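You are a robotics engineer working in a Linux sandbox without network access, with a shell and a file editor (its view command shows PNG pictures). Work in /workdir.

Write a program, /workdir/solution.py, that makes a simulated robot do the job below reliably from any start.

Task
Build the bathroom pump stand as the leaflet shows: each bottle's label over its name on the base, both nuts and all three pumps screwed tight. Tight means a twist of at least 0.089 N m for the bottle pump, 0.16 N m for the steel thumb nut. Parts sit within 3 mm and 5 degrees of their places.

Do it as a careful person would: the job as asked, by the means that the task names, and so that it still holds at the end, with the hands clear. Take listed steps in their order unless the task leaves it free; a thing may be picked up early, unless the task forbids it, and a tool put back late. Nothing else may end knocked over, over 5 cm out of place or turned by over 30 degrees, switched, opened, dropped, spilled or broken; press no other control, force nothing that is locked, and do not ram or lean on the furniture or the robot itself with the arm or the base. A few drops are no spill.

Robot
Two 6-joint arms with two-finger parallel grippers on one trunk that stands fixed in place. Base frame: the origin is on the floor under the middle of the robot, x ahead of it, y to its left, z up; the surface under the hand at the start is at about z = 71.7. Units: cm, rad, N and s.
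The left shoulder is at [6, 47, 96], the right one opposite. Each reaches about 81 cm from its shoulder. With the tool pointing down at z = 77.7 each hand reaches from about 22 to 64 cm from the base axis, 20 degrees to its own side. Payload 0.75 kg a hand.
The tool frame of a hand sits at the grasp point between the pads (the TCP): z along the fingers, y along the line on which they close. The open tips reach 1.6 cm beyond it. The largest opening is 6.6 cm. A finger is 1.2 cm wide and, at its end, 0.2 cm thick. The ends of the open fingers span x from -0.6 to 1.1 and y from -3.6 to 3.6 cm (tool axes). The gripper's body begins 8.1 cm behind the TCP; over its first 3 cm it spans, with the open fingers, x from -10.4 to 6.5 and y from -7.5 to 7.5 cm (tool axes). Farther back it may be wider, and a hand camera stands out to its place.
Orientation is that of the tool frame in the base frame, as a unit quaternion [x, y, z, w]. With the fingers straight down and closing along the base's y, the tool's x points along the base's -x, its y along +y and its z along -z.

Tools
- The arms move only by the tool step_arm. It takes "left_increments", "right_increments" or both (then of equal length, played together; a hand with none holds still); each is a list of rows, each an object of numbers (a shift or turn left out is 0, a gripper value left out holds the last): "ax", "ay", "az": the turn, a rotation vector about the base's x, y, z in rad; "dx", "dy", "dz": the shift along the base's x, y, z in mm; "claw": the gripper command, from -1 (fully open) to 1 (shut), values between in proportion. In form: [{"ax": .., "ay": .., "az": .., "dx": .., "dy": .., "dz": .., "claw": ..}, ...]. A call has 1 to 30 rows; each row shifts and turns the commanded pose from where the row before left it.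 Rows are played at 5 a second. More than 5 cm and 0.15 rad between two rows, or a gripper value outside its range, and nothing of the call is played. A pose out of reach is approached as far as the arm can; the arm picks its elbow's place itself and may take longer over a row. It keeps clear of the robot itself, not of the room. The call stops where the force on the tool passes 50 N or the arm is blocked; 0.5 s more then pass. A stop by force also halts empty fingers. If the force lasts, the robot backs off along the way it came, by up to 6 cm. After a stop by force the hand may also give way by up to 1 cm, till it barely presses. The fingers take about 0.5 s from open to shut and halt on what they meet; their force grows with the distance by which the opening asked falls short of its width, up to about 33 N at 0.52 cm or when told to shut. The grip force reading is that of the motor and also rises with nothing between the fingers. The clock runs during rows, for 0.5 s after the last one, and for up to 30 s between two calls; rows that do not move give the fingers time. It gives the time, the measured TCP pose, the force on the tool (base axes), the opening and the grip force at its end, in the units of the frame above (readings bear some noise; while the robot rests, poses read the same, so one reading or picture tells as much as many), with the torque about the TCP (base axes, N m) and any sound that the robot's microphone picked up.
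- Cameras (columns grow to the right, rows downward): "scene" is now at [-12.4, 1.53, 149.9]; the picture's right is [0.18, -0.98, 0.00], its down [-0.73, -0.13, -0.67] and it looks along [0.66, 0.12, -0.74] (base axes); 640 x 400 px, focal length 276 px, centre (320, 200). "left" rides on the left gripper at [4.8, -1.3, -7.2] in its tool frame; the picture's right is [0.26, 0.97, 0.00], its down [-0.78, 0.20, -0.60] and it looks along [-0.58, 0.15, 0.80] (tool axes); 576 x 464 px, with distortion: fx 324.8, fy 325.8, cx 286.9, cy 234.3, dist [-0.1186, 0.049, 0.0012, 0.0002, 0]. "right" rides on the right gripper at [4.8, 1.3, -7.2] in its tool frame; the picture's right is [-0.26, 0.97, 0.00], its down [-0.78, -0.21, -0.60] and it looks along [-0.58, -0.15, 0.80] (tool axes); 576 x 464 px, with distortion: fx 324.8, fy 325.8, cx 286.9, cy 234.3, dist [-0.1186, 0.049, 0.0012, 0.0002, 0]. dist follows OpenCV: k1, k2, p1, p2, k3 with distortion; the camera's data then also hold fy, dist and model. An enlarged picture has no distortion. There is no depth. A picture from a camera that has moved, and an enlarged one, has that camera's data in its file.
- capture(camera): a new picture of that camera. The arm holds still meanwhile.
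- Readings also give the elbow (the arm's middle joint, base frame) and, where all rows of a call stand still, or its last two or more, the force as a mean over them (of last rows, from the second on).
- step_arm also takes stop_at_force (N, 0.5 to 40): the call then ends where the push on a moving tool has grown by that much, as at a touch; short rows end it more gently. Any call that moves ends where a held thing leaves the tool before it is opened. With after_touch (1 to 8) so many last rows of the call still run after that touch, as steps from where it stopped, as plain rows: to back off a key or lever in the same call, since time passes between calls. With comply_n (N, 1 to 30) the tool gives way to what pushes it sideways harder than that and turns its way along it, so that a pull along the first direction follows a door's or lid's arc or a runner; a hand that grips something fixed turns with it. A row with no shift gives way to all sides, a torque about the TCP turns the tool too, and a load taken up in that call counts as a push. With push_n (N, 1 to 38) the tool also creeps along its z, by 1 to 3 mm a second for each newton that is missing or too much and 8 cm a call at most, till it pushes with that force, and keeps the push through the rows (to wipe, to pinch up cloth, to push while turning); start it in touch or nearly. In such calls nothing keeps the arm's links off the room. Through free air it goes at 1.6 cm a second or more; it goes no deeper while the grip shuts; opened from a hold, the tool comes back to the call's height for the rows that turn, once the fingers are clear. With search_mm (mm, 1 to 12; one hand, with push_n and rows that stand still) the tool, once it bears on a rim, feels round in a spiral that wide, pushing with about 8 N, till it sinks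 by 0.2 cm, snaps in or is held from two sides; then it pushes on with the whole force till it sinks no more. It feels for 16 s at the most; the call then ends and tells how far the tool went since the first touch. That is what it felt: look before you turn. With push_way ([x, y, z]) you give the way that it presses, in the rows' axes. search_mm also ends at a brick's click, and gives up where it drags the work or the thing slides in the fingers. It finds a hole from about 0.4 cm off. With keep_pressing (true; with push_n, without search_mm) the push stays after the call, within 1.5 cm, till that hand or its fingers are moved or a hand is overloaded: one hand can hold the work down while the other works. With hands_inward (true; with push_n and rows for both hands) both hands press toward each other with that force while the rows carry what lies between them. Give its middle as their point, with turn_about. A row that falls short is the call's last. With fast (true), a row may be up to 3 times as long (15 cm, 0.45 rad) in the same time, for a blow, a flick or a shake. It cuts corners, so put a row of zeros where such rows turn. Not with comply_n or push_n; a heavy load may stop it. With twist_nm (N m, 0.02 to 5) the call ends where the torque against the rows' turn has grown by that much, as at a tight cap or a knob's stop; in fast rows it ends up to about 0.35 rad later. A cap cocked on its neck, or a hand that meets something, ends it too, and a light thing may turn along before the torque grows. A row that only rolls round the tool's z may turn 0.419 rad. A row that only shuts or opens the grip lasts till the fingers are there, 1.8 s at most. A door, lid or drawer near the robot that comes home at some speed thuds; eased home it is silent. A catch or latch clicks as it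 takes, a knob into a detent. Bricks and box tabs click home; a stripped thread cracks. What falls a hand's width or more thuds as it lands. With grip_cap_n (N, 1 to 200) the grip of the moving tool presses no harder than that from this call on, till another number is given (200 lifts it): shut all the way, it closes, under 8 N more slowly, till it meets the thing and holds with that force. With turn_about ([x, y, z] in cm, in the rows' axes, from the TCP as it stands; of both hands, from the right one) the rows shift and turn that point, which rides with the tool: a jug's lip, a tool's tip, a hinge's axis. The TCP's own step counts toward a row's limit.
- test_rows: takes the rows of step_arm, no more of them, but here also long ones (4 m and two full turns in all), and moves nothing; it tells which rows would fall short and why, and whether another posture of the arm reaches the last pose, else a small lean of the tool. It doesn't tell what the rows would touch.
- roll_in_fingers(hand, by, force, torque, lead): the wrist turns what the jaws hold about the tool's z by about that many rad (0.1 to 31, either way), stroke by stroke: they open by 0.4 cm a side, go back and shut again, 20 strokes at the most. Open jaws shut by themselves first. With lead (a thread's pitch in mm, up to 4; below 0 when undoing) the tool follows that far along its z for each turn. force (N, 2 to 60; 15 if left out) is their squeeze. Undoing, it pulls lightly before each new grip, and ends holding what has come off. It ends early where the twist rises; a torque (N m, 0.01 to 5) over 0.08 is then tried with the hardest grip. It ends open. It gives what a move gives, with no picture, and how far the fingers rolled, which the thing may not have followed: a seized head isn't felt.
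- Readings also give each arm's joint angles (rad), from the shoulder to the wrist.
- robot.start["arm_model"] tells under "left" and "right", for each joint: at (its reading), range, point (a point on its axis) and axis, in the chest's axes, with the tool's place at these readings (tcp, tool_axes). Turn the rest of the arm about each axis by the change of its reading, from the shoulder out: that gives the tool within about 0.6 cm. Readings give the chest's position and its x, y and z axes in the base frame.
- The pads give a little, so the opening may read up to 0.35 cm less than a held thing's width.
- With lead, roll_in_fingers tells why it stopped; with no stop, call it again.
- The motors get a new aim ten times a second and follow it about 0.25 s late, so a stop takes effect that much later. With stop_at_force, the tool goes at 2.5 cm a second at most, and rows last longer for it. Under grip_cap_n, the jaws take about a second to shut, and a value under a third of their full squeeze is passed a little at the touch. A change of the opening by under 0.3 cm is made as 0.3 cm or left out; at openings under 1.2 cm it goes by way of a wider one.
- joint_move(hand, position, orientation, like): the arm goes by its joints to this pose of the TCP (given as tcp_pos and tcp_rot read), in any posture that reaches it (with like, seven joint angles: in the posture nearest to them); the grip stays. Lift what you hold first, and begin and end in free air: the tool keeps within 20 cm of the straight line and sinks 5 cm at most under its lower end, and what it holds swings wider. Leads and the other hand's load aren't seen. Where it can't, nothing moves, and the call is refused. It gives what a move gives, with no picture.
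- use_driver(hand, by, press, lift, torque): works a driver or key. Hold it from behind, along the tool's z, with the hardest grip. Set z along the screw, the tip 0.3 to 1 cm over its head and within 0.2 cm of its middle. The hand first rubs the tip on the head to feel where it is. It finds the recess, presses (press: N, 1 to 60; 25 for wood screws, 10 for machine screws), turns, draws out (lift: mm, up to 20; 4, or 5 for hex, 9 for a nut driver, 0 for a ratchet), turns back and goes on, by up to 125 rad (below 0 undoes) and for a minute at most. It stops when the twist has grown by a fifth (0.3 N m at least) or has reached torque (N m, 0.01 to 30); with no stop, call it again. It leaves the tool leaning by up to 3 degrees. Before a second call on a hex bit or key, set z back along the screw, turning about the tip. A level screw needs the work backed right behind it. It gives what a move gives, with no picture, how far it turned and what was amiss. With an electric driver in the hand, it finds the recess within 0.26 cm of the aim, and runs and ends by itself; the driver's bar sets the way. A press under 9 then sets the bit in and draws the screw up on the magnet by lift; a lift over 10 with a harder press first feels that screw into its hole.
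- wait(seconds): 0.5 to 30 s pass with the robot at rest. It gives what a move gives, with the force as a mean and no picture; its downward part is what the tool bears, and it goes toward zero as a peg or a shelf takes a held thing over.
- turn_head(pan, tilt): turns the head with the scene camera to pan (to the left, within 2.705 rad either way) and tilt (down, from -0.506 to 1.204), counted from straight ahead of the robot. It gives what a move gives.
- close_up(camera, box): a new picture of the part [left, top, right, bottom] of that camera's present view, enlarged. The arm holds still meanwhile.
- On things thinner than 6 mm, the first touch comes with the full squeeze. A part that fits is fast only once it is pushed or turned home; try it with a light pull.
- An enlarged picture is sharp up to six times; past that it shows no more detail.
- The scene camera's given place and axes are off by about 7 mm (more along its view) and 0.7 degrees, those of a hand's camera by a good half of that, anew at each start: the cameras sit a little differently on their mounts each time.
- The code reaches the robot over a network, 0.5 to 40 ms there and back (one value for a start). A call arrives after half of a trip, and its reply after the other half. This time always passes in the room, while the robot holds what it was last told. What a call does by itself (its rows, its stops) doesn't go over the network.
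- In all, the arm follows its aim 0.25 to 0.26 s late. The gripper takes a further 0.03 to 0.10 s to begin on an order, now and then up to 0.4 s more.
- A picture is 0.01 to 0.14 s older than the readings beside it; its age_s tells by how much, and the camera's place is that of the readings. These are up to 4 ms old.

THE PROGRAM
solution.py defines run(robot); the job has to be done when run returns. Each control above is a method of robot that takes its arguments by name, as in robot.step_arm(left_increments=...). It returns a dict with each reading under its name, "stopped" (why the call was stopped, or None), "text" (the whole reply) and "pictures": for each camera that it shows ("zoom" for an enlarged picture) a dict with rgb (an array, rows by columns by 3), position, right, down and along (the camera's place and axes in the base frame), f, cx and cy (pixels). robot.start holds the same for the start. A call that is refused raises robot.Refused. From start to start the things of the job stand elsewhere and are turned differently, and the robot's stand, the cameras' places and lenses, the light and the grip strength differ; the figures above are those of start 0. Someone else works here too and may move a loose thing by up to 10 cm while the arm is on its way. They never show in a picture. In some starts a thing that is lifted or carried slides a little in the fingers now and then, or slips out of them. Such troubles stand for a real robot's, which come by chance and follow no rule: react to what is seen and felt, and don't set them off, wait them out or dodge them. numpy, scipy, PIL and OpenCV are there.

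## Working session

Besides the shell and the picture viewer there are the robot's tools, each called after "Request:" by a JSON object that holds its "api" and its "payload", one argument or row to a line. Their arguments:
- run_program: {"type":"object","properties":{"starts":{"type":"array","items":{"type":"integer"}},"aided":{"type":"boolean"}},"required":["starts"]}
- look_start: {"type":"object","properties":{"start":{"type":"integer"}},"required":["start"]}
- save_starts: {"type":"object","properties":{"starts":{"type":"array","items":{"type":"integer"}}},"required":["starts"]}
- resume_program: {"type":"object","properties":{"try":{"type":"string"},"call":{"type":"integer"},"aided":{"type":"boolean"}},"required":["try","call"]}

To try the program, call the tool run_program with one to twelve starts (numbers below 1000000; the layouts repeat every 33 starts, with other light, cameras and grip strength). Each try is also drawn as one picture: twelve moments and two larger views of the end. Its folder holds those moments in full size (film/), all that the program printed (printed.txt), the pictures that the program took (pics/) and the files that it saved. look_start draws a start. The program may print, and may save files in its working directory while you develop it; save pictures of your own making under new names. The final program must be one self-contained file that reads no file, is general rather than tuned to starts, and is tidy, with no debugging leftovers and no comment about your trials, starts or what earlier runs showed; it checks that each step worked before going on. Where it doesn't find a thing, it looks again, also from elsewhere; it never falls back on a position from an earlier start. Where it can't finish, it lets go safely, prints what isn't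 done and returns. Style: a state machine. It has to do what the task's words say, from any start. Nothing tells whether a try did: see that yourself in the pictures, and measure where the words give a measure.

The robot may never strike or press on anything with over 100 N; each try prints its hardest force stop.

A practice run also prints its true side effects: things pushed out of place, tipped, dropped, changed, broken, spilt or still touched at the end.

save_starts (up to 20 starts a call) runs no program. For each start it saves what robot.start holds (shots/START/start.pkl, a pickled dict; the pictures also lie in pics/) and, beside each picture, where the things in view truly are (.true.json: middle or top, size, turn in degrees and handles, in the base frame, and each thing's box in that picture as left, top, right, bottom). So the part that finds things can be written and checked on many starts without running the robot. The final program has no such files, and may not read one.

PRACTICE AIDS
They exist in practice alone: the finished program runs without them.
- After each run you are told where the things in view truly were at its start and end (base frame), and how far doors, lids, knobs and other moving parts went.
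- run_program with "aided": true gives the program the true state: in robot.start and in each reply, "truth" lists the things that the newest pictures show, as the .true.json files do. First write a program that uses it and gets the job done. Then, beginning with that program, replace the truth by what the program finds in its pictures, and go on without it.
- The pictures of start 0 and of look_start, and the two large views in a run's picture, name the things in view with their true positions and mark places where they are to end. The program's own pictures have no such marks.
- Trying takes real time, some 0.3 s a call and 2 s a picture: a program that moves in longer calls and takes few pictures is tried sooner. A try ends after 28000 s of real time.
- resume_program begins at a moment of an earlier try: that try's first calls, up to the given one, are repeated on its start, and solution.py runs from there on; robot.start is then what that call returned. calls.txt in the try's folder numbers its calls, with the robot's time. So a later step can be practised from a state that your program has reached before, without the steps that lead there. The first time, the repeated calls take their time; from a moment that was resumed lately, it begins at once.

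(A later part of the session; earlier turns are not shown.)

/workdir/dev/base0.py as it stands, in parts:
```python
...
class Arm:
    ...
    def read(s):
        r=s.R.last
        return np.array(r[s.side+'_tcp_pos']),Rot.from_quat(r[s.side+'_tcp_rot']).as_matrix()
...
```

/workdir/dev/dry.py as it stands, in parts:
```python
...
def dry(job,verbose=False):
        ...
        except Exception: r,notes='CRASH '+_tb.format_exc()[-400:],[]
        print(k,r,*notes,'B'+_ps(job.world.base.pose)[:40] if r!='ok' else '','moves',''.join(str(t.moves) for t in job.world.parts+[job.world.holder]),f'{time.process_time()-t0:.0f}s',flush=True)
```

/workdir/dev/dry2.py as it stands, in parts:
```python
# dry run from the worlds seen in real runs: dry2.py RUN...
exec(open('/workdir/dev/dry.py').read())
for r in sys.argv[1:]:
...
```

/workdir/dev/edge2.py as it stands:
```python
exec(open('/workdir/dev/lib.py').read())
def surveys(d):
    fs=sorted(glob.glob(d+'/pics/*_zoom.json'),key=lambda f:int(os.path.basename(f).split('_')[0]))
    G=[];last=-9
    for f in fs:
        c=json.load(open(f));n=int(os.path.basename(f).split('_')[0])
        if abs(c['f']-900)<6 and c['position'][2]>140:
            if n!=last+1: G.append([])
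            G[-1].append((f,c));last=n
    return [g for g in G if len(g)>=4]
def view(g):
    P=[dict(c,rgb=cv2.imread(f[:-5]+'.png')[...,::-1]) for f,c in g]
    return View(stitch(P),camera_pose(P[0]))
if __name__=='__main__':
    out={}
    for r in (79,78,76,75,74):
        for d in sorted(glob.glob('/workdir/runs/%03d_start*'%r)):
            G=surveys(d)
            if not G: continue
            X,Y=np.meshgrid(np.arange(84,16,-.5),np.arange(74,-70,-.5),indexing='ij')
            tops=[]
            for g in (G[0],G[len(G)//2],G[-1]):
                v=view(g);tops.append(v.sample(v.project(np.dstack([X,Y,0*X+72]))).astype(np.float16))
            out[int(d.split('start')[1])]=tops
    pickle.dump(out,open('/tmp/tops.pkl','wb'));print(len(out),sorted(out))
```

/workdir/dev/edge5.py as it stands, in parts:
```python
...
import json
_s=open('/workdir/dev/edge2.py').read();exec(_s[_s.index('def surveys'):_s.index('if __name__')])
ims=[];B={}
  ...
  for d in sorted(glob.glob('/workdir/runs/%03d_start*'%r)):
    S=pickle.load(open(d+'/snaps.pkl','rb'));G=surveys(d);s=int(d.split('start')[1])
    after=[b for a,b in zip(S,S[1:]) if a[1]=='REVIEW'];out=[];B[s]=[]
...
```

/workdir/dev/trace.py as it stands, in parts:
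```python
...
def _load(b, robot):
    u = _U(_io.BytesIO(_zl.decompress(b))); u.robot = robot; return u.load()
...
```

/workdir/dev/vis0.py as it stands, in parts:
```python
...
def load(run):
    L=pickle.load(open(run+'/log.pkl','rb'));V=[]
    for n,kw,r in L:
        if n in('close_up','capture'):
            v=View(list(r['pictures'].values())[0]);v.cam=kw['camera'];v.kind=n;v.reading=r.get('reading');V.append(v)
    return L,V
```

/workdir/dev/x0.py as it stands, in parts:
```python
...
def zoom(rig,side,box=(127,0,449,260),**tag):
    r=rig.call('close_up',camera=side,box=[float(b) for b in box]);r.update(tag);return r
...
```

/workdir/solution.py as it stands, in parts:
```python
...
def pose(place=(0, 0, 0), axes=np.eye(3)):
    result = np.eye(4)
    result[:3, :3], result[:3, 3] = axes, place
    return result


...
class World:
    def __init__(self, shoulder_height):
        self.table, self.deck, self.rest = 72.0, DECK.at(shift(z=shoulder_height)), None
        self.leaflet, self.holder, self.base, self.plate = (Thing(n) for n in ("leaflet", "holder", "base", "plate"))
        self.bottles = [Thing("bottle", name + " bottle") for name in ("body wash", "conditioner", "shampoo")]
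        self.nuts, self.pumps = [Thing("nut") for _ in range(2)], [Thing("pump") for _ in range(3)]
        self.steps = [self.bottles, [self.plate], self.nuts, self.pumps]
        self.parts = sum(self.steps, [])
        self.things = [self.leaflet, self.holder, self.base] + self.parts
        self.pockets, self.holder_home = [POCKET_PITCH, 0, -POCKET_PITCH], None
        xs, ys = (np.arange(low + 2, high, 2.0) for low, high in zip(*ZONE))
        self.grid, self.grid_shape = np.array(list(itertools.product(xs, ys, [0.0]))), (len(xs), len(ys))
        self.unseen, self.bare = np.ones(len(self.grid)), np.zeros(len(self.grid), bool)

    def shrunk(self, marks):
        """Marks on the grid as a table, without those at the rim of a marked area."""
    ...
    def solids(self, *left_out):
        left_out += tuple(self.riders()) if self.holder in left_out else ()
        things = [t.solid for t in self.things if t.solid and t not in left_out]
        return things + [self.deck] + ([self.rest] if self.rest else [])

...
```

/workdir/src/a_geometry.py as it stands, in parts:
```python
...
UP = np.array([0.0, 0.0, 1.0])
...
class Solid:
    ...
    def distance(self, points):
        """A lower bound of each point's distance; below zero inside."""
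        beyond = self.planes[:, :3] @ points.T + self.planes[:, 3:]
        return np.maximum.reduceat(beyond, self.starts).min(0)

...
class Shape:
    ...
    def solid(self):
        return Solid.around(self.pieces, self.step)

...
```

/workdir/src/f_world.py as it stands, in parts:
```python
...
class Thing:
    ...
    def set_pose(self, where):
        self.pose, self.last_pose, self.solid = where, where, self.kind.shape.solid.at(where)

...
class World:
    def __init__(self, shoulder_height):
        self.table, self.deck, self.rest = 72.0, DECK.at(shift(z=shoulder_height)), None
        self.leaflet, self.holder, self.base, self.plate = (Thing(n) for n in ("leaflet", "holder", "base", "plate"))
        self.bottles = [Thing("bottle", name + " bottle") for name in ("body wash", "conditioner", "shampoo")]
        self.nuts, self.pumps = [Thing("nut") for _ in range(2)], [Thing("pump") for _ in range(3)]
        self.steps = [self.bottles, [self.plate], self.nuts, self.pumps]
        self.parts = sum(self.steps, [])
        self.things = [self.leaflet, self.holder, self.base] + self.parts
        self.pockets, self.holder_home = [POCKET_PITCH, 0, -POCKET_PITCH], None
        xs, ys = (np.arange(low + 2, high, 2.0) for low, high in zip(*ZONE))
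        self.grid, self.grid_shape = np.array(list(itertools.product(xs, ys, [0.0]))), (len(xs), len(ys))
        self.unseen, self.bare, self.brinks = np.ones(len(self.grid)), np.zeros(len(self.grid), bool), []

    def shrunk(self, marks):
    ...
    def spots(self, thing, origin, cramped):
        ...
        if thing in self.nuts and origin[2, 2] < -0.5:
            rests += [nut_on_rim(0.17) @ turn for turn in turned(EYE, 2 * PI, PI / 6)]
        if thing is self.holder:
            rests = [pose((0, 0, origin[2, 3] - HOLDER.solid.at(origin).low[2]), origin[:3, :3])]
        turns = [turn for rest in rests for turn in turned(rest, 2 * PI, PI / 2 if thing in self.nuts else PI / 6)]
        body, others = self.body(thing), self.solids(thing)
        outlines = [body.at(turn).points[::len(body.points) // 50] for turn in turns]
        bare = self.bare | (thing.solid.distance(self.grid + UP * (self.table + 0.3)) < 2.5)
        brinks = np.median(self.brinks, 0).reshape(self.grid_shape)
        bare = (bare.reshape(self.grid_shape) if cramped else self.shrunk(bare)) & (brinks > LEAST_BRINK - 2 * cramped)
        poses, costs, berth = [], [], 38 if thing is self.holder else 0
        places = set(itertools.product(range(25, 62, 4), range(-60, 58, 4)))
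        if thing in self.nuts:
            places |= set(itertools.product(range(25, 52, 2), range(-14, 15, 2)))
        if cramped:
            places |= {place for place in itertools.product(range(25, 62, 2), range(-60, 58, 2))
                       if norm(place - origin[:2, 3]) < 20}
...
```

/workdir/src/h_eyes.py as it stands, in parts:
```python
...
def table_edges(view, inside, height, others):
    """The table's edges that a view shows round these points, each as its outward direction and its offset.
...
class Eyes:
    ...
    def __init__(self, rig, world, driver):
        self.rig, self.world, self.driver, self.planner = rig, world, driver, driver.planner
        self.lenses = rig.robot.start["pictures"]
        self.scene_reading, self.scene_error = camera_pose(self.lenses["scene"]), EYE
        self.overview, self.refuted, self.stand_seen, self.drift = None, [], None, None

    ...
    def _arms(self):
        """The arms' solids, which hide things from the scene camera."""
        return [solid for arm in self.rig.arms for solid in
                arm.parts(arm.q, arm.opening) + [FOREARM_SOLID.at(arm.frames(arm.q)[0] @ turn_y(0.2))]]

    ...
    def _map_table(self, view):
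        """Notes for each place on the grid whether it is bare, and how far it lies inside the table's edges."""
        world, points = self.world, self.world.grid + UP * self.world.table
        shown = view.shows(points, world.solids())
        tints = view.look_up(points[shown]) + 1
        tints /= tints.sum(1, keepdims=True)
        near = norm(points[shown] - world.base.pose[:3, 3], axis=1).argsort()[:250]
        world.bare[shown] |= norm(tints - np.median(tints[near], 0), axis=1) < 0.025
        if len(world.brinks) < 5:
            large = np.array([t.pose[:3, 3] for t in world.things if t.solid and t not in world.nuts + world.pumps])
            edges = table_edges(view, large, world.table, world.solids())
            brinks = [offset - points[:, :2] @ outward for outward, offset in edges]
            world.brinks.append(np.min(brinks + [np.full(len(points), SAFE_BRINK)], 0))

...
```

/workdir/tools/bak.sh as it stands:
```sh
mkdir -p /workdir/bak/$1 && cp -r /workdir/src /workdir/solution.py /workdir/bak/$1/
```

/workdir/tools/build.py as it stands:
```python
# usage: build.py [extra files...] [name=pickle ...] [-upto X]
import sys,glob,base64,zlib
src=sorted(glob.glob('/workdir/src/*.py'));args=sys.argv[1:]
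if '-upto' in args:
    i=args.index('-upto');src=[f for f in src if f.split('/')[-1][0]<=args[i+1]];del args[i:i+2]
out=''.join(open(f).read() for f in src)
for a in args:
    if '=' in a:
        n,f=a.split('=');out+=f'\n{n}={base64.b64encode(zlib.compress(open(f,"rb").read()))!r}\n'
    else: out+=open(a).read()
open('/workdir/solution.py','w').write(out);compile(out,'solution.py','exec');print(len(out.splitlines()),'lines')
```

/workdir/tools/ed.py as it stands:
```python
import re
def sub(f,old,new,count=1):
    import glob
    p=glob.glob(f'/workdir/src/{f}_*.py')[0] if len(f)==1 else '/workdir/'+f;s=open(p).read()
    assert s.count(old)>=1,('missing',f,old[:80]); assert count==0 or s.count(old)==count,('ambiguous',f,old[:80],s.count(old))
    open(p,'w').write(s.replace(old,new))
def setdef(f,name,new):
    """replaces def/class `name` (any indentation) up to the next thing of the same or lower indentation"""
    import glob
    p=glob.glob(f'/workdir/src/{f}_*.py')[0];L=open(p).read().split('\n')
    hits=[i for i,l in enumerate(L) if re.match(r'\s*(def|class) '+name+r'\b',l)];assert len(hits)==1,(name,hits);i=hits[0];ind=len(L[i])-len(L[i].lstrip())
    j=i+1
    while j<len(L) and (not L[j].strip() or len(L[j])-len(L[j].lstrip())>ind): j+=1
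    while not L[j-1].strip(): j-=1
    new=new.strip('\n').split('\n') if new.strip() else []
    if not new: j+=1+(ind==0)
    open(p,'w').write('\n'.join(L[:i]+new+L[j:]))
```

View /workdir/v/a.png

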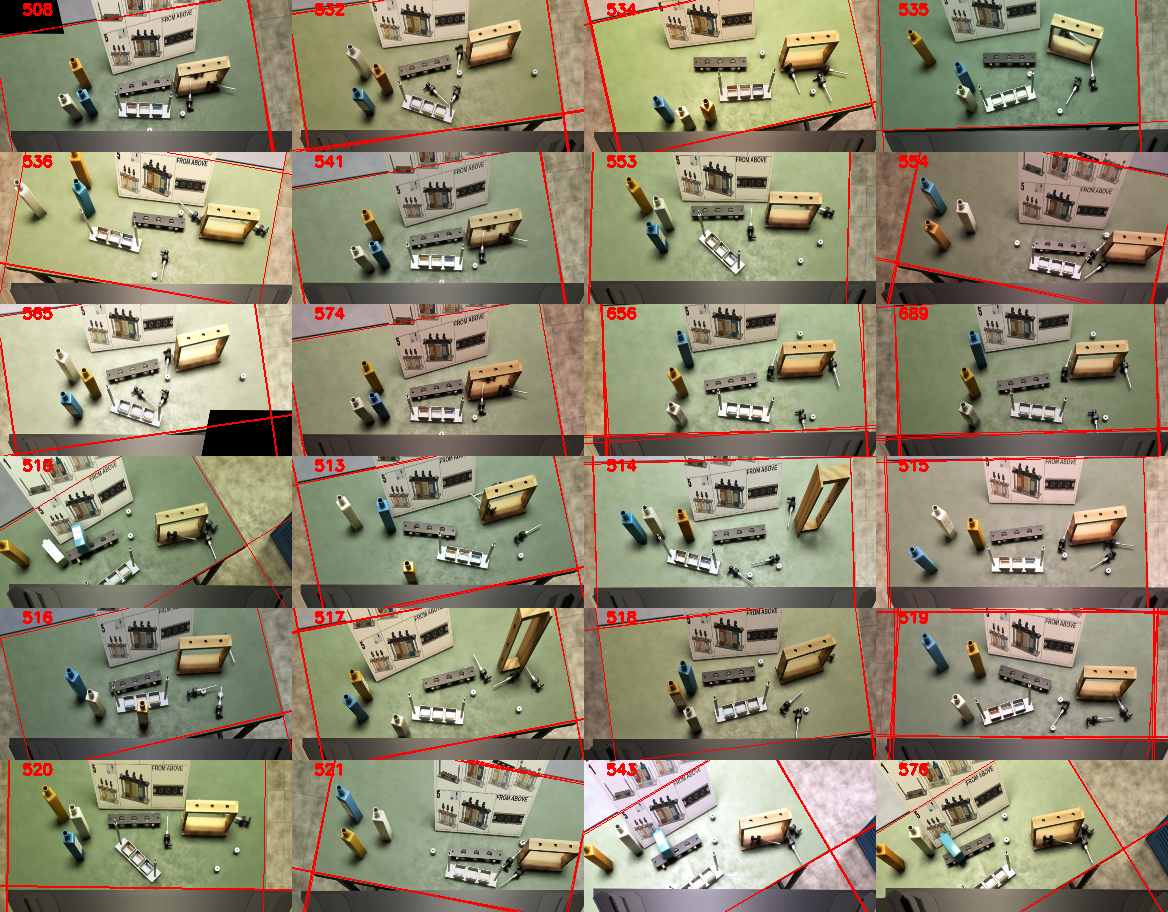

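```bash
cd /workdir; python3 - <<'E'
exec(open('/workdir/tools/ed.py').read())
sub('h','if len(world.brinks) < 5:','if len(world.brinks) < 3:')
sub('f','brinks = np.median(self.brinks, 0).reshape','brinks = np.min(self.brinks, 0).reshape')
E
cat > dev/dry3.py <<'E'
exec(open('/workdir/dev/dry.py').read())
import json
_s=open('/workdir/dev/edge2.py').read();exec(_s[_s.index('def surveys'):_s.index('if __name__')])
D={}
for d in sorted(glob.glob('/workdir/runs/0[5-7]*_start*')):
    if os.path.exists(d+'/snaps.pkl') and os.path.getsize(d+'/calls.txt')>15000 and glob.glob(d+'/pics/0*zoom.png'): D[int(d.split('start')[1])%33]=d
for L in sorted(D)[int(sys.argv[1])::2]:
    d=D[L]
    try:
        S=pickle.load(open(d+'/snaps.pkl','rb'));G=surveys(d);B=[]
        for x,g in zip([b for a,b in zip(S,S[1:]) if a[1]=='REVIEW'][:3],G[1:]):
            job=_load(x[2],None);W=job.world;v=view(g);v.camera=job.eyes.scene_reading@job.eyes.scene_error;v.screens=job.eyes._arms();W.brinks=[];job.eyes._map_table(v);B+=W.brinks
        b=next(x[2] for x in S if x[1] in('GRASP','SHOVE'));del S
        job=_JOB[0]=_load(b,None);W=job.world;job.planner.mishaps=[];W.brinks=B
        for t in W.things:
            if t.pose is None and t.last_pose is not None: t.set_pose(t.last_pose)
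            if t.pose is not None: t.examined=True
        job.driver.park=lambda a:None;job.eyes.refute=lambda t:None;t0=time.process_time()
        mv=W.move;seen=[];Bm=np.min(B,0)
        def move(t,where):
            mv(t,where)
            if sys._getframe(1).f_code.co_name=='dry': seen.append(f'{t.kind.name[:3]}{Bm[t.solid.distance(W.grid+UP*(W.table+1))<1.6].min(initial=9):.0f}')
        W.move=move
        res,notes=dry(job)
        print(d[-12:],'L%d'%L,res,*notes,'moves',''.join(str(t.moves) for t in W.parts+[W.holder]),*seen,f'{time.process_time()-t0:.0f}s','bold'*any(' bold' in l and 'None' not in l for l in _OUT),flush=True)
    except Exception: print(d,'CRASH',_tb.format_exc()[-300:],flush=True)
E
(timeout 560 python3 dev/dry3.py 0 > /tmp/d0.txt 2>&1 &  timeout 560 python3 dev/dry3.py 1 > /tmp/d1.txt 2>&1; wait); cat /tmp/d0.txt /tmp/d1.txt | cut -c1-220
```

```text
072_start495 L0 ok moves 1111112222 pum9 pum9 hol9 pum9 hol9 23s 
072_start497 L2 ok moves 1111112110 pum9 10s 
078_start565 L4 ok shove(-2,7,10d 1.7>-0.6 l at [33.  8.]) moves 1111112110 bas3 pum9 11s bold
078_start534 L6 ok moves 1111112220 pum5 pum7 pum7 15s 
078_start536 L8 ok moves 1111111220 pum8 pum9 13s 
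070_start439 L10 ok moves 1111211120 nut9 pum9 11s 
070_start474 L12 ok moves 1111111210 pum9 8s 
070_start476 L14 ok moves 1111112220 pum9 pum6 pum9 27s 
068_start445 L16 ok shove(2,4,0d 2.6>-0.8 l at [26. 12.]) moves 1111121122 bas9 hol5 nut9 pum9 hol9 11s 
075_start513 L18 ok moves 2111111223 bot9 hol9 hol2 pum9 pum9 hol9 19s 
075_start515 L20 ok moves 1111111120 pum9 8s 
075_start517 L22 ok moves 1111111210 pum8 9s 
075_start519 L24 ok moves 1111112110 pum9 14s 
078_start554 L26 ok moves 1111112222 pum9 pum9 hol9 pum9 hol6 48s 
072_start490 L28 ok moves 1111122120 pum9 nut9 pum9 34s 
072_start492 L30 ok moves 1111111120 pum9 13s 
072_start494 L32 ok moves 1111212110 nut3 pum4 9s 
072_start496 L1 ok moves 1111122120 pum9 nut9 pum2 15s 
072_start498 L3 ok moves 1111122110 nut9 pum9 9s 
072_start500 L5 ok moves 1111111210 pum9 9s bold
078_start535 L7 ok moves 1111111122 hol9 pum7 hol9 23s bold
070_start438 L9 ok moves 1111112110 pum7 11s 
070_start440 L11 ok moves 1111111212 pum9 hol9 hol9 16s 
078_start574 L13 ok moves 1111121220 nut9 pum9 pum9 15s 
075_start576 L15 ok shove(4,-6,0d 3.3>-1.0 l at [33.  9.]) moves 2111112210 bas9 bot9 pum6 pum7 16s 
068_start446 L17 ok moves 1111111222 pum9 hol9 pum7 hol9 12s 
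075_start514 L19 ok moves 1111212110 nut9 pum9 9s 
075_start516 L21 ok plate-end moves 1111112220 pum5 pum9 pum9 32s 
075_start518 L23 ok moves 1111111122 hol9 pum9 hol9 14s 
078_start553 L25 ok shove(-1,-3,-10d 2.2>-0.5 l at [38.  7.]) moves 1111111112 bas9 hol9 hol9 6s 
072_start489 L27 ok shove(-7,-4,-20d 3.2>-0.4 l at [45.  6.]) plate-end moves 1112111222 bas5 pla9 hol9 pum9 pum9 hol9 26s 
078_start656 L29 ok moves 1111111112 hol6 hol9 6s 
072_start493 L31 ok moves 1111111120 pum9 10s 
```

```bash
cd /workdir; python3 - <<'E'
exec(open('/workdir/tools/ed.py').read())
sub('h','''        if len(world.brinks) < 3:
            large = np.array([t.pose[:3, 3] for t in world.things if t.solid and t not in world.nuts + world.pumps])
            edges = table_edges(view, large, world.table, world.solids())
            brinks = [offset - points[:, :2] @ outward for outward, offset in edges]
            world.brinks.append(np.min(brinks + [np.full(len(points), SAFE_BRINK)], 0))
''','''        self.maps += 1
        if self.maps <= 3:
            large = np.array([t.pose[:3, 3] for t in world.things if t.solid and t not in world.nuts + world.pumps])
            for outward, offset in table_edges(view, large, world.table, world.solids()):
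                world.brinks = np.minimum(world.brinks, offset - points[:, :2] @ outward)
''')
sub('h','''self.overview, self.refuted, self.stand_seen, self.drift = None, [], None, None''','''self.overview, self.maps, self.refuted, self.stand_seen, self.drift = None, 0, [], None, None''')
sub('f','''        self.unseen, self.bare, self.brinks = np.ones(len(self.grid)), np.zeros(len(self.grid), bool), []
''','''        self.unseen, self.bare = np.ones(len(self.grid)), np.zeros(len(self.grid), bool)
        self.brinks = np.full(len(self.grid), SAFE_BRINK)
''')
sub('f','brinks = np.min(self.brinks, 0).reshape','brinks = self.brinks.reshape')
E
grep -n "def first_survey" -A12 src/h_eyes.py; grep -n "overview" src/*.py; grep -n "review()" src/*.py; awk 'length>120{print FILENAME": "FNR}' src/*.py; python3 tools/build.py dev/trace.py
```

```text
624:    def first_survey(self):
625-        """Finds the large things, on a table that is as high as the scene camera shows the base."""
626-        world, view = self.world, self.survey()
627-        for thing in world.things:
628-            thing.lose()
629-        fit = self._fit_base(view)
630-        if fit:
631-            world.table = fit.pose[2, 3]
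632-            self._adopt(world.base, fit.pose)
633-        self.find(view, [world.leaflet, world.holder, world.base, world.plate] + world.bottles)
634-
635-    def calibrate(self):
636-        """Finds the errors of arms and cameras from sights of the base; tells whether they agree."""
src/h_eyes.py:189:        self.overview, self.maps, self.refuted, self.stand_seen, self.drift = None, 0, [], None, None
src/h_eyes.py:230:        self.overview = View(stitch(parts), whole.camera, self._arms())
src/h_eyes.py:231:        return self.overview
src/h_eyes.py:668:        sight = unit(world.base.pose[:3, 3] - self.overview.eye)
src/i_job.py:82:        self.eyes.review()
src/i_job.py:546:                    self.eyes.review()
src/i_job.py:583:        self.eyes.review()
3309 lines
```

Request:
{"api": "run_program", "payload": {
  "starts": [706,709,707,739,742,775,727,725,744,730,732,747],
  "aided": true
}}

```text
start 706: the program ran to its end; ended at 1239 s after 1126 calls; force stops 0; side effects: none; picture: runs/080_start706/film.png
truly, at the start (base frame, cm): pump stand base middle [32.4, 4.0, 79.3], turned -92.0 degrees; square shampoo bottle middle [45.7, 33.0, 79.1], turned -156.0 degrees; square conditioner bottle middle [30.7, 37.5, 79.1], turned -158.0 degrees; square body wash bottle middle [32.7, 29.9, 79.1], turned 113.0 degrees; collar plate middle [44.3, 4.0, 74.2], turned -80.0 degrees; bottle pump middle [50.2, -17.5, 74.7], turned 5.0 degrees; bottle pump middle [39.9, -18.3, 73.9], turned -94.0 degrees; bottle pump middle [42.5, -33.0, 74.7], turned 168.0 degrees; steel thumb nut middle [30.8, -14.8, 73.1], turned 55.0 degrees; wooden plate rest middle [44.3, 4.0, 73.2], turned -80.0 degrees; wooden pump holder middle [45.6,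 -21.7, 77.8], turned -80.0 degrees; pump stand leaflet middle [65.3, 2.0, 85.7], turned -74.0 degrees
truly, at the end (base frame, cm): pump stand base middle [31.6, 4.0, 79.3], turned -104.0 degrees; square shampoo bottle middle [33.2, 10.0, 79.9], turned -106.0 degrees; square conditioner bottle middle [31.6, 4.0, 79.9], turned -106.0 degrees; square body wash bottle middle [30.1, -2.0, 79.9], turned -106.0 degrees; collar plate middle [31.7, 3.9, 84.7], turned -105.0 degrees; bottle pump middle [32.5, 10.1, 82.6], turned -103.0 degrees; bottle pump middle [29.4, -1.9, 82.6], turned -104.0 degrees; bottle pump middle [31.0, 4.1, 82.6], turned -104.0 degrees; steel thumb nut middle [34.5, 15.1, 85.6], turned -177.0 degrees; steel thumb nut middle [28.8, -7.2, 85.6], turned -56.0 degrees
calls 1126 clock 1238 cpu 171 mishaps 1 PRINT The pump stand is built.

start 709: the program ran to its end; ended at 1252 s after 1191 calls; force stops 0; side effects: none; picture: runs/080_start709/film.png
truly, at the start (base frame, cm): pump stand base middle [25.7, 12.7, 79.2], turned -114.0 degrees; square shampoo bottle middle [23.1, 62.2, 79.0], turned -80.0 degrees; square conditioner bottle middle [34.5, 36.1, 79.0], turned -70.0 degrees; square body wash bottle middle [47.1, 57.3, 79.0], turned -17.0 degrees; collar plate middle [49.7, 18.0, 74.1], turned -81.0 degrees; bottle pump middle [34.3, -23.0, 73.8], turned 52.0 degrees; bottle pump middle [60.1, -14.2, 73.8], turned -153.0 degrees; bottle pump middle [35.1, -11.9, 73.8], turned 179.0 degrees; steel thumb nut middle [61.2, -21.7, 73.0], turned -140.0 degrees; steel thumb nut middle [36.2, -39.8, 73.0], turned -71.0 degrees; wooden pump holder middle [52.0, -17.2, 77.7], turned -78.0 degrees; wooden plate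 rest middle [49.7, 18.0, 73.1], turned -81.0 degrees; pump stand leaflet middle [69.9, 18.7, 85.6], turned -82.0 degrees
truly, at the end (base frame, cm): pump stand base middle [26.7, 16.8, 79.2], turned -114.0 degrees; square shampoo bottle middle [29.2, 22.4, 79.8], turned -115.0 degrees; square conditioner bottle middle [26.6, 16.8, 79.8], turned -115.0 degrees; square body wash bottle middle [24.1, 11.1, 79.8], turned -115.0 degrees; collar plate middle [26.7, 16.8, 84.6], turned -114.0 degrees; bottle pump middle [23.5, 11.4, 82.5], turned -114.0 degrees; bottle pump middle [26.0, 17.0, 82.5], turned -108.0 degrees; bottle pump middle [28.5, 22.6, 82.5], turned -105.0 degrees; steel thumb nut middle [31.3, 27.3, 85.5], turned 100.0 degrees; steel thumb nut middle [22.0, 6.3, 85.5], turned 169.0 degrees
calls 1191 clock 1252 cpu 163 mishaps 1 PRINT The pump stand is built.

start 707: the program ran to its end; ended at 1298 s after 1201 calls; force stops 0; side effects: none; picture: runs/080_start707/film.png
truly, at the start (base frame, cm): pump stand base middle [30.0, 10.4, 79.6], turned 95.0 degrees; square shampoo bottle middle [24.3, 29.8, 79.4], turned -6.0 degrees; square conditioner bottle middle [40.9, 48.0, 79.4], turned 86.0 degrees; square body wash bottle middle [42.7, 25.3, 79.4], turned -119.0 degrees; collar plate middle [43.3, 5.2, 74.5], turned -68.0 degrees; bottle pump middle [39.7, -25.1, 73.9], turned -143.0 degrees; bottle pump middle [34.9, -11.9, 74.4], turned -24.0 degrees; bottle pump middle [42.0, -18.0, 75.0], turned -175.0 degrees; steel thumb nut middle [36.7, -18.0, 73.4], turned 152.0 degrees; steel thumb nut middle [35.7, -6.5, 73.4], turned -22.0 degrees; wooden pump holder middle [44.5, -23.0, 78.1], turned -97.0 degrees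; wooden plate rest middle [43.3, 5.2, 73.5], turned -68.0 degrees
truly, at the end (base frame, cm): pump stand base middle [29.9, 10.6, 79.6], turned 95.0 degrees; square shampoo bottle middle [30.5, 4.4, 80.2], turned 94.0 degrees; square conditioner bottle middle [29.9, 10.6, 80.2], turned 94.0 degrees; square body wash bottle middle [29.3, 16.7, 80.2], turned 94.0 degrees; collar plate middle [29.9, 10.6, 85.0], turned -85.0 degrees; bottle pump middle [31.2, 4.4, 82.9], turned 93.0 degrees; bottle pump middle [30.0, 16.8, 82.9], turned 92.0 degrees; bottle pump middle [30.6, 10.6, 82.9], turned 96.0 degrees; steel thumb nut middle [28.8, 22.0, 85.9], turned -124.0 degrees; steel thumb nut middle [31.0, -0.9, 85.9], turned 63.0 degrees
calls 1201 clock 1297 cpu 123 mishaps 1 PRINT The pump stand is built.

start 739: the program ran to its end; ended at 1263 s after 1137 calls; force stops 0; side effects: none; picture: runs/080_start739/film.png
truly, at the start (base frame, cm): pump stand base middle [32.4, 4.0, 79.3], turned -92.0 degrees; square shampoo bottle middle [45.7, 33.0, 79.1], turned -156.0 degrees; square conditioner bottle middle [30.7, 37.5, 79.1], turned -158.0 degrees; square body wash bottle middle [32.7, 29.9, 79.1], turned 113.0 degrees; collar plate middle [44.3, 4.0, 74.2], turned -80.0 degrees; bottle pump middle [50.2, -17.5, 74.7], turned 6.0 degrees; bottle pump middle [40.0, -18.3, 73.9], turned -93.0 degrees; bottle pump middle [42.5, -33.0, 74.7], turned 168.0 degrees; steel thumb nut middle [22.6, 1.4, 73.1], turned 151.0 degrees; steel thumb nut middle [30.8, -14.8, 73.1], turned 55.0 degrees; wooden pump holder middle [45.6, -21.7, 77.8], turned -80.0 degrees; wooden plate rest middle [44.3, 4.0, 73.2], turned -80.0 degrees; pump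 stand leaflet middle [65.3, 2.0, 85.7], turned -74.0 degrees
truly, at the end (base frame, cm): pump stand base middle [32.3, 3.9, 79.3], turned -91.0 degrees; square shampoo bottle middle [32.4, 10.1, 79.9], turned -93.0 degrees; square conditioner bottle middle [32.3, 3.9, 79.9], turned -93.0 degrees; square body wash bottle middle [32.1, -2.3, 79.9], turned -93.0 degrees; collar plate middle [32.3, 3.8, 84.7], turned -91.0 degrees; bottle pump middle [31.4, -2.2, 82.6], turned -93.0 degrees; bottle pump middle [31.7, 10.1, 82.6], turned -90.0 degrees; bottle pump middle [31.6, 3.9, 82.6], turned -92.0 degrees; steel thumb nut middle [32.6, 15.4, 85.6], turned 54.0 degrees; steel thumb nut middle [32.0, -7.6, 85.6], turned -46.0 degrees
calls 1137 clock 1262 cpu 197 mishaps 2 PRINT The pump stand is built.

start 742: the program ran to its end; ended at 1306 s after 1220 calls; force stops 0; side effects: none; picture: runs/080_start742/film.png
truly, at the start (base frame, cm): pump stand base middle [25.8, 12.6, 79.2], turned -114.0 degrees; square shampoo bottle middle [23.1, 62.2, 79.0], turned -80.0 degrees; square conditioner bottle middle [34.5, 36.1, 79.0], turned -70.0 degrees; square body wash bottle middle [47.1, 57.3, 79.0], turned -17.0 degrees; collar plate middle [49.7, 18.0, 74.1], turned -81.0 degrees; bottle pump middle [34.9, -22.4, 73.6], turned 50.0 degrees; bottle pump middle [60.0, -14.2, 73.8], turned -152.0 degrees; bottle pump middle [34.3, -11.8, 73.6], turned 177.0 degrees; steel thumb nut middle [36.2, -39.8, 73.0], turned -71.0 degrees; wooden plate rest middle [49.7, 18.0, 73.1], turned -81.0 degrees; wooden pump holder middle [52.0, -17.2, 77.7], turned -78.0 degrees; pump stand leaflet middle [69.9, 18.7, 85.6], turned -82.0 degrees
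truly, at the end (base frame, cm): pump stand base middle [25.6, 16.5, 79.2], turned -112.0 degrees; square shampoo bottle middle [27.9, 22.2, 79.8], turned -113.0 degrees; square conditioner bottle middle [25.6, 16.5, 79.8], turned -113.0 degrees; square body wash bottle middle [23.3, 10.7, 79.8], turned -114.0 degrees; collar plate middle [25.6, 16.4, 84.6], turned -112.0 degrees; bottle pump middle [24.9, 16.7, 82.5], turned -111.0 degrees; bottle pump middle [22.6, 11.0, 82.5], turned -112.0 degrees; bottle pump middle [27.3, 22.4, 82.5], turned -110.0 degrees; steel thumb nut middle [29.9, 27.1, 85.5], turned 99.0 degrees; steel thumb nut middle [21.3, 5.8, 85.5], turned 148.0 degrees
calls 1220 clock 1306 cpu 169 mishaps 0 PRINT The pump stand is built.

start 775: the program ran to its end; ended at 1277 s after 1184 calls; force stops 0; side effects: none; picture: runs/080_start775/film.png
truly, at the start (base frame, cm): pump stand base middle [25.7, 12.7, 79.2], turned -114.0 degrees; square shampoo bottle middle [23.1, 62.2, 79.0], turned -80.0 degrees; square conditioner bottle middle [34.5, 36.1, 79.0], turned -70.0 degrees; square body wash bottle middle [47.1, 57.3, 79.0], turned -17.0 degrees; collar plate middle [49.7, 18.0, 74.1], turned -81.0 degrees; bottle pump middle [34.3, -23.0, 73.8], turned 52.0 degrees; bottle pump middle [60.1, -14.2, 73.8], turned -153.0 degrees; bottle pump middle [35.1, -11.8, 73.8], turned 179.0 degrees; steel thumb nut middle [36.2, -39.8, 73.0], turned -71.0 degrees; wooden pump holder middle [52.0, -17.2, 77.7], turned -78.0 degrees; wooden plate rest middle [49.7, 18.0, 73.1], turned -81.0 degrees; pump stand leaflet middle [69.9, 18.7, 85.6], turned -82.0 degrees
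truly, at the end (base frame, cm): pump stand base middle [26.9, 16.2, 79.2], turned -115.0 degrees; square shampoo bottle middle [29.6, 21.8, 79.8], turned -117.0 degrees; square conditioner bottle middle [26.9, 16.2, 79.8], turned -117.0 degrees; square body wash bottle middle [24.3, 10.6, 79.8], turned -117.0 degrees; collar plate middle [26.8, 16.2, 84.6], turned -115.0 degrees; bottle pump middle [26.3, 16.5, 82.5], turned -114.0 degrees; bottle pump middle [23.7, 10.9, 82.5], turned -114.0 degrees; bottle pump middle [29.0, 22.1, 82.5], turned -110.0 degrees; steel thumb nut middle [31.9, 26.6, 85.5], turned 94.0 degrees; steel thumb nut middle [22.0, 5.8, 85.5], turned 169.0 degrees
calls 1184 clock 1277 cpu 168 mishaps 1 PRINT The pump stand is built.

start 727: the program ran to its end; ended at 1253 s after 1200 calls; force stops 0; side effects: none; picture: runs/080_start727/film.png
truly, at the start (base frame, cm): pump stand base middle [27.5, 16.5, 77.9], turned 90.0 degrees; square shampoo bottle middle [50.2, 46.6, 77.7], turned 113.0 degrees; square conditioner bottle middle [38.0, 14.7, 77.7], turned 85.0 degrees; square body wash bottle middle [33.4, 35.5, 77.7], turned -136.0 degrees; collar plate middle [47.2, 3.0, 72.9], turned -85.0 degrees; bottle pump middle [30.4, -21.4, 72.9], turned -49.0 degrees; bottle pump middle [32.4, -1.2, 72.5], turned 38.0 degrees; bottle pump middle [25.2, -7.1, 72.5], turned -173.0 degrees; steel thumb nut middle [53.3, -12.8, 71.7], turned 59.0 degrees; steel thumb nut middle [29.6, -20.6, 71.7], turned -4.0 degrees; wooden plate rest middle [47.2, 3.0, 71.8], turned -85.0 degrees; wooden pump holder middle [51.7, -28.1, 76.4], turned -89.0 degrees; pump stand leaflet middle [66.5, 13.4, 84.3], turned -88.0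 degrees
truly, at the end (base frame, cm): pump stand base middle [27.0, 16.6, 77.9], turned 88.0 degrees; square shampoo bottle middle [26.8, 10.5, 78.5], turned 87.0 degrees; square conditioner bottle middle [27.0, 16.6, 78.5], turned 87.0 degrees; square body wash bottle middle [27.1, 22.8, 78.5], turned 87.0 degrees; collar plate middle [27.0, 16.6, 83.3], turned 88.0 degrees; bottle pump middle [27.7, 16.7, 81.2], turned 96.0 degrees; bottle pump middle [27.8, 22.8, 81.2], turned 89.0 degrees; bottle pump middle [27.5, 10.4, 81.2], turned 90.0 degrees; steel thumb nut middle [27.3, 28.1, 84.3], turned 138.0 degrees; steel thumb nut middle [26.7, 5.1, 84.3], turned 78.0 degrees
calls 1200 clock 1252 cpu 102 mishaps 0 PRINT The pump stand is built.

start 725: the program ran to its end; ended at 1162 s after 1094 calls; force stops 0; side effects: none; picture: runs/080_start725/film.png
truly, at the start (base frame, cm): pump stand base middle [40.2, 7.1, 78.5], turned -96.0 degrees; square shampoo bottle middle [53.5, 29.1, 78.3], turned 180.0 degrees; square conditioner bottle middle [34.5, 25.5, 78.3], turned 94.0 degrees; square body wash bottle middle [48.9, 43.4, 78.3], turned 152.0 degrees; collar plate middle [53.8, 5.0, 73.4], turned -86.0 degrees; bottle pump middle [41.2, -40.4, 72.8], turned 161.0 degrees; bottle pump middle [28.9, -32.5, 73.0], turned -177.0 degrees; bottle pump middle [27.4, -22.2, 73.0], turned 138.0 degrees; steel thumb nut middle [36.1, -24.6, 72.3], turned 7.0 degrees; steel thumb nut middle [65.8, -28.0, 72.3], turned -168.0 degrees; wooden pump holder middle [47.1, -25.2, 77.0], turned -74.0 degrees; wooden plate rest middle [53.8, 5.0, 72.4], turned -86.0 degrees
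truly, at the end (base frame, cm): pump stand base middle [40.2, 7.0, 78.5], turned -97.0 degrees; square shampoo bottle middle [40.9, 13.2, 79.1], turned -98.0 degrees; square conditioner bottle middle [40.2, 7.0, 79.1], turned -98.0 degrees; square body wash bottle middle [39.5, 0.9, 79.1], turned -98.0 degrees; collar plate middle [40.2, 7.0, 83.9], turned -96.0 degrees; bottle pump middle [40.2, 13.3, 81.8], turned -96.0 degrees; bottle pump middle [38.8, 0.9, 81.8], turned -98.0 degrees; bottle pump middle [39.5, 7.1, 81.8], turned -96.0 degrees; steel thumb nut middle [38.9, -4.4, 84.8], turned -99.0 degrees; steel thumb nut middle [41.5, 18.4, 84.8], turned 86.0 degrees
calls 1094 clock 1162 cpu 107 mishaps 0 PRINT The pump stand is built.

start 744: the program ran to its end; ended at 1366 s after 1198 calls; force stops 0; side effects: none; picture: runs/080_start744/film.png
truly, at the start (base frame, cm): pump stand base middle [36.6, -9.4, 78.2], turned -101.0 degrees; square shampoo bottle middle [25.9, 15.5, 78.0], turned -89.0 degrees; square conditioner bottle middle [53.0, 43.3, 78.0], turned 126.0 degrees; square body wash bottle middle [51.9, 26.5, 78.0], turned 104.0 degrees; collar plate middle [49.8, 7.2, 73.1], turned -96.0 degrees; bottle pump middle [62.3, -18.5, 73.6], turned -40.0 degrees; bottle pump middle [48.0, -41.2, 72.8], turned -151.0 degrees; bottle pump middle [69.4, -21.0, 72.4], turned 33.0 degrees; steel thumb nut middle [37.2, -37.5, 72.0], turned -149.0 degrees; wooden plate rest middle [49.8, 7.2, 72.1], turned -96.0 degrees; wooden pump holder middle [60.4, -28.6, 76.7], turned -74.0 degrees; pump stand leaflet middle [71.6, 8.0, 84.6], turned -74.0 degrees
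truly, at the end (base frame, cm): pump stand base middle [35.7, -10.6, 78.2], turned -119.0 degrees; square shampoo bottle middle [38.7, -5.2, 78.8], turned -120.0 degrees; square conditioner bottle middle [35.7, -10.6, 78.8], turned -120.0 degrees; square body wash bottle middle [32.8, -16.0, 78.8], turned -120.0 degrees; collar plate middle [35.7, -10.6, 83.6], turned -118.0 degrees; bottle pump middle [35.1, -10.3, 81.5], turned -120.0 degrees; bottle pump middle [32.2, -15.7, 81.5], turned -118.0 degrees; bottle pump middle [38.1, -4.8, 81.5], turned -119.0 degrees; steel thumb nut middle [41.3, -0.5, 84.5], turned -169.0 degrees; steel thumb nut middle [30.2, -20.7, 84.5], turned 86.0 degrees
calls 1198 clock 1365 cpu 209 mishaps 3 PRINT The pump stand is built.

start 730: the program ran to its end; ended at 1296 s after 1264 calls; force stops 0; side effects: none; picture: runs/080_start730/film.png
truly, at the start (base frame, cm): pump stand base middle [33.7, 8.1, 78.5], turned 72.0 degrees; square shampoo bottle middle [43.3, 28.5, 78.2], turned 125.0 degrees; square conditioner bottle middle [51.3, 39.1, 78.2], turned 150.0 degrees; square body wash bottle middle [33.6, 37.1, 78.2], turned -92.0 degrees; collar plate middle [53.9, 9.8, 73.4], turned -76.0 degrees; bottle pump middle [39.8, 4.2, 73.0], turned 137.0 degrees; bottle pump middle [57.0, -6.9, 73.1], turned 74.0 degrees; bottle pump middle [37.7, -3.3, 73.0], turned 64.0 degrees; steel thumb nut middle [51.6, -44.0, 72.2], turned 97.0 degrees; steel thumb nut middle [51.0, -7.1, 72.2], turned 141.0 degrees; wooden plate rest middle [53.9, 9.8, 72.3], turned -76.0 degrees; wooden pump holder middle [61.0, -21.4, 76.9], turned -76.0 degrees
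truly, at the end (base frame, cm): pump stand base middle [31.2, 15.0, 78.5], turned 81.0 degrees; square shampoo bottle middle [30.2, 8.9, 79.0], turned 80.0 degrees; square conditioner bottle middle [31.2, 15.0, 79.0], turned 80.0 degrees; square body wash bottle middle [32.1, 21.1, 79.0], turned 80.0 degrees; collar plate middle [31.1, 15.0, 83.8], turned 81.0 degrees; bottle pump middle [32.8, 21.0, 81.8], turned 81.0 degrees; bottle pump middle [30.9, 8.8, 81.8], turned 80.0 degrees; bottle pump middle [31.8, 14.9, 81.8], turned 82.0 degrees; steel thumb nut middle [29.4, 3.7, 84.8], turned 173.0 degrees; steel thumb nut middle [32.9, 26.4, 84.8], turned -142.0 degrees
calls 1264 clock 1295 cpu 119 mishaps 4 PRINT The pump stand is built.

start 732: the program ran to its end; ended at 1147 s after 1101 calls; force stops 0; side effects: none; picture: runs/080_start732/film.png
truly, at the start (base frame, cm): pump stand base middle [41.3, -4.5, 79.4], turned -87.0 degrees; square shampoo bottle middle [29.0, 12.5, 79.1], turned 56.0 degrees; square conditioner bottle middle [25.8, 22.9, 79.1], turned -148.0 degrees; square body wash bottle middle [30.2, 33.0, 79.1], turned 99.0 degrees; collar plate middle [55.4, 7.6, 74.3], turned -90.0 degrees; bottle pump middle [47.4, -28.0, 73.6], turned 139.0 degrees; bottle pump middle [50.7, -47.3, 73.7], turned 168.0 degrees; bottle pump middle [42.7, -42.6, 73.7], turned 114.0 degrees; steel thumb nut middle [60.5, -13.1, 73.1], turned 75.0 degrees; steel thumb nut middle [41.4, -37.7, 73.1], turned -99.0 degrees; wooden plate rest middle [55.4, 7.6, 73.2], turned -90.0 degrees; wooden pump holder middle [57.2, -32.9, 77.8], turned -84.0 degrees; pump stand leaflet middle [75.8, 12.7, 85.7], turned -83.0 degrees
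truly, at the end (base frame, cm): pump stand base middle [41.3, -4.2, 79.4], turned -88.0 degrees; square shampoo bottle middle [41.0, 2.0, 79.9], turned -89.0 degrees; square conditioner bottle middle [41.3, -4.2, 79.9], turned -89.0 degrees; square body wash bottle middle [41.5, -10.4, 79.9], turned -88.0 degrees; collar plate middle [41.3, -4.3, 84.7], turned -88.0 degrees; bottle pump middle [40.3, 2.2, 82.7], turned -104.0 degrees; bottle pump middle [40.8, -10.5, 82.7], turned -88.0 degrees; bottle pump middle [40.6, -4.3, 82.7], turned -88.0 degrees; steel thumb nut middle [40.8, 7.3, 85.7], turned 132.0 degrees; steel thumb nut middle [41.7, -15.7, 85.7], turned 165.0 degrees
calls 1101 clock 1146 cpu 113 mishaps 0 PRINT The pump stand is built.

start 747: the program ran to its end; ended at 1333 s after 1249 calls; force stops 0; side effects: none; picture: runs/080_start747/film.png
truly, at the start (base frame, cm): pump stand base middle [40.9, 5.5, 78.3], turned 99.0 degrees; square shampoo bottle middle [31.6, 4.6, 78.1], turned -97.0 degrees; square conditioner bottle middle [36.2, 26.3, 78.1], turned -107.0 degrees; square body wash bottle middle [45.0, 34.9, 78.1], turned 56.0 degrees; collar plate middle [50.2, 8.8, 73.2], turned -76.0 degrees; bottle pump middle [66.3, -35.8, 72.6], turned 109.0 degrees; bottle pump middle [46.2, -23.7, 73.0], turned 173.0 degrees; bottle pump middle [40.8, -33.1, 72.7], turned -98.0 degrees; steel thumb nut middle [44.4, -33.0, 72.1], turned -74.0 degrees; steel thumb nut middle [46.1, -24.5, 72.1], turned 18.0 degrees; wooden plate rest middle [50.2, 8.8, 72.2], turned -76.0 degrees
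truly, at the end (base frame, cm): pump stand base middle [40.2, 6.0, 78.3], turned 98.0 degrees; square shampoo bottle middle [41.0, -0.2, 78.9], turned 97.0 degrees; square conditioner bottle middle [40.2, 6.0, 78.9], turned 97.0 degrees; square body wash bottle middle [39.3, 12.1, 78.9], turned 97.0 degrees; collar plate middle [40.2, 5.9, 83.7], turned -82.0 degrees; bottle pump middle [41.7, -0.1, 81.6], turned 99.0 degrees; bottle pump middle [40.0, 12.2, 81.6], turned 95.0 degrees; bottle pump middle [40.9, 6.1, 81.6], turned 98.0 degrees; steel thumb nut middle [38.6, 17.4, 84.6], turned -152.0 degrees; steel thumb nut middle [41.7, -5.4, 84.6], turned 109.0 degrees
calls 1249 clock 1332 cpu 179 mishaps 2 PRINT The pump stand is built.
```

```bash
cd /workdir; sh tools/bak.sh z1 >/dev/null 2>&1; python3 tools/build.py; cp solution.py bak/solution_final4.py; cat dev/sp2.py; cat tools/t.sh; grep -n "pump" runs/080_start709/trace.txt | grep -n -E "GRIP|LIFT|TURN|RELEASE" | head -40 | cut -c1-200
```

```text
3170 lines
import re,glob,pickle,numpy as np
rows=[]
for f in sorted(glob.glob('/workdir/runs/05[0-68]_start*/trace.txt')):
    H={};cur=None;state=None
    for l in open(f):
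        w=l.split()
        if len(w)<4: continue
        if w[2].isupper() and w[2].isalpha(): state,cur=w[2],w[3];h=H.setdefault(cur,dict(run=f.split('/')[-2],name=cur,lifts=0))
        if not cur or not cur.startswith('pump'): continue
        if w[2]=='LIFT': h['lifts']+=1;h['top']=0
        m=re.search(r'fit_mounted (pump\d) \((\S+),(\S+),(\S+) .*TRUE z(\S+) y(\S+) t(\S+)',l)
        if m and m[1]==cur and state!='INSPECT':
            if 'call' not in h: h.update(y0=float(m[6]),z0=float(m[5]),t0=float(m[7]))
            h['y1']=float(m[6])
        if 'call' not in h:
            if w[2]=='lower' and state in('LIFT','SEAT'): h['top']=max(h.get('top',0),float(w[6]));h['seat']=float(w[6])
            if w[2]=='twist' and state=='LIFT': h['ltw']=float(w[3])
            if w[2]=='stroke': h['stroke']=' '.join(w[4:7])
        if w[2]=='TURN' and 'call' not in h: h['call']=int(w[0])
        if state=='TURN' and 'step' not in h:
            if w[2]=='press': h['press']=[float(x) for x in re.findall(r'-?\d+\.\d+',l)]
            if w[2]=='twist': h['step']=float(w[3]);h['tq']=float(w[5])
    rows+=[h for h in H.values() if 'step' in h and 'y0' in h]
for h in rows: h['d']=(h['y1']-h['y0']+180)%360-180
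late=[h for h in rows if h['d']<-10];ok=[h for h in rows if h['d']>=-10]
for h in late: print(h['run'],h['name'],h['call'],h['d'],'top',h.get('top'),'seat',h.get('seat'),'ltw',h.get('ltw'),h['stroke'],h['step'],h['z0'],h['t0'],h['press'])
for k in ('top','seat','ltw','step','z0','t0'):
    print(k,np.percentile([h[k] for h in ok if k in h and h['lifts']],[0,5,25,50,75,95,100]).round(2))
print(np.percentile([h['press'] for h in ok],[5,25,50,75,95],axis=0).round(2))
pickle.dump(rows,open('/tmp/rows.pkl','wb'))
# t.sh RUN.START FROM TO [exclude regex] [width]
r=$(printf "%03d" ${1%.*}); awk -v a=$2 -v b=$3 '$1>=a && $1<=b' /workdir/runs/${r}_start${1#*.}/trace.txt | sed 's/__init__ //; s/  */ /g' | grep -Ev "HOLDER|adjust holder|CHOOSE|PRINT [a-z]|${4:-zzzz}" | cut -c1-${5:-150}
65:939: 680    743 RELEASE pump1
67:956: 685    746 GRIP pump1
70:976: 694    758 LIFT pump1
72:1036: 715    773 RELEASE pump1
74:1053: 720    776 GRIP pump1
77:1081: 734    791 TURN pump1
79:1107: 750    806 GRIP pump1
82:1127: 756    815 TURN pump1
84:1150: 766    824 GRIP pump1
87:1170: 773    834 TURN pump1
89:1193: 783    843 GRIP pump1
92:1213: 788    851 TURN pump1
103:1309: 845    904 RELEASE pump0
105:1330: 850    907 GRIP pump0
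108:1354: 857    921 LIFT pump0
110:1398: 870    928 RELEASE pump0
112:1419: 875    932 GRIP pump0
115:1451: 888    944 TURN pump0
117:1482: 905    960 GRIP pump0
120:1506: 911    969 TURN pump0
122:1533: 921    978 GRIP pump0
125:1557: 928    989 TURN pump0
127:1584: 938    998 GRIP pump0
130:1608: 943   1006 TURN pump0
141:1671: 993   1053 RELEASE pump2
152:1724:1031   1102 RELEASE pump2
154:1741:1036   1106 GRIP pump2
157:1765:1041   1114 LIFT pump2
159:1809:1055   1123 RELEASE pump2
161:1830:1060   1126 GRIP pump2
164:1858:1073   1139 TURN pump2
166:1888:1089   1154 GRIP pump2
169:1912:1094   1162 TURN pump2
171:1939:1104   1172 GRIP pump2
174:1963:1113   1184 TURN pump2
176:1990:1123   1192 GRIP pump2
179:2014:1130   1203 TURN pump2
```

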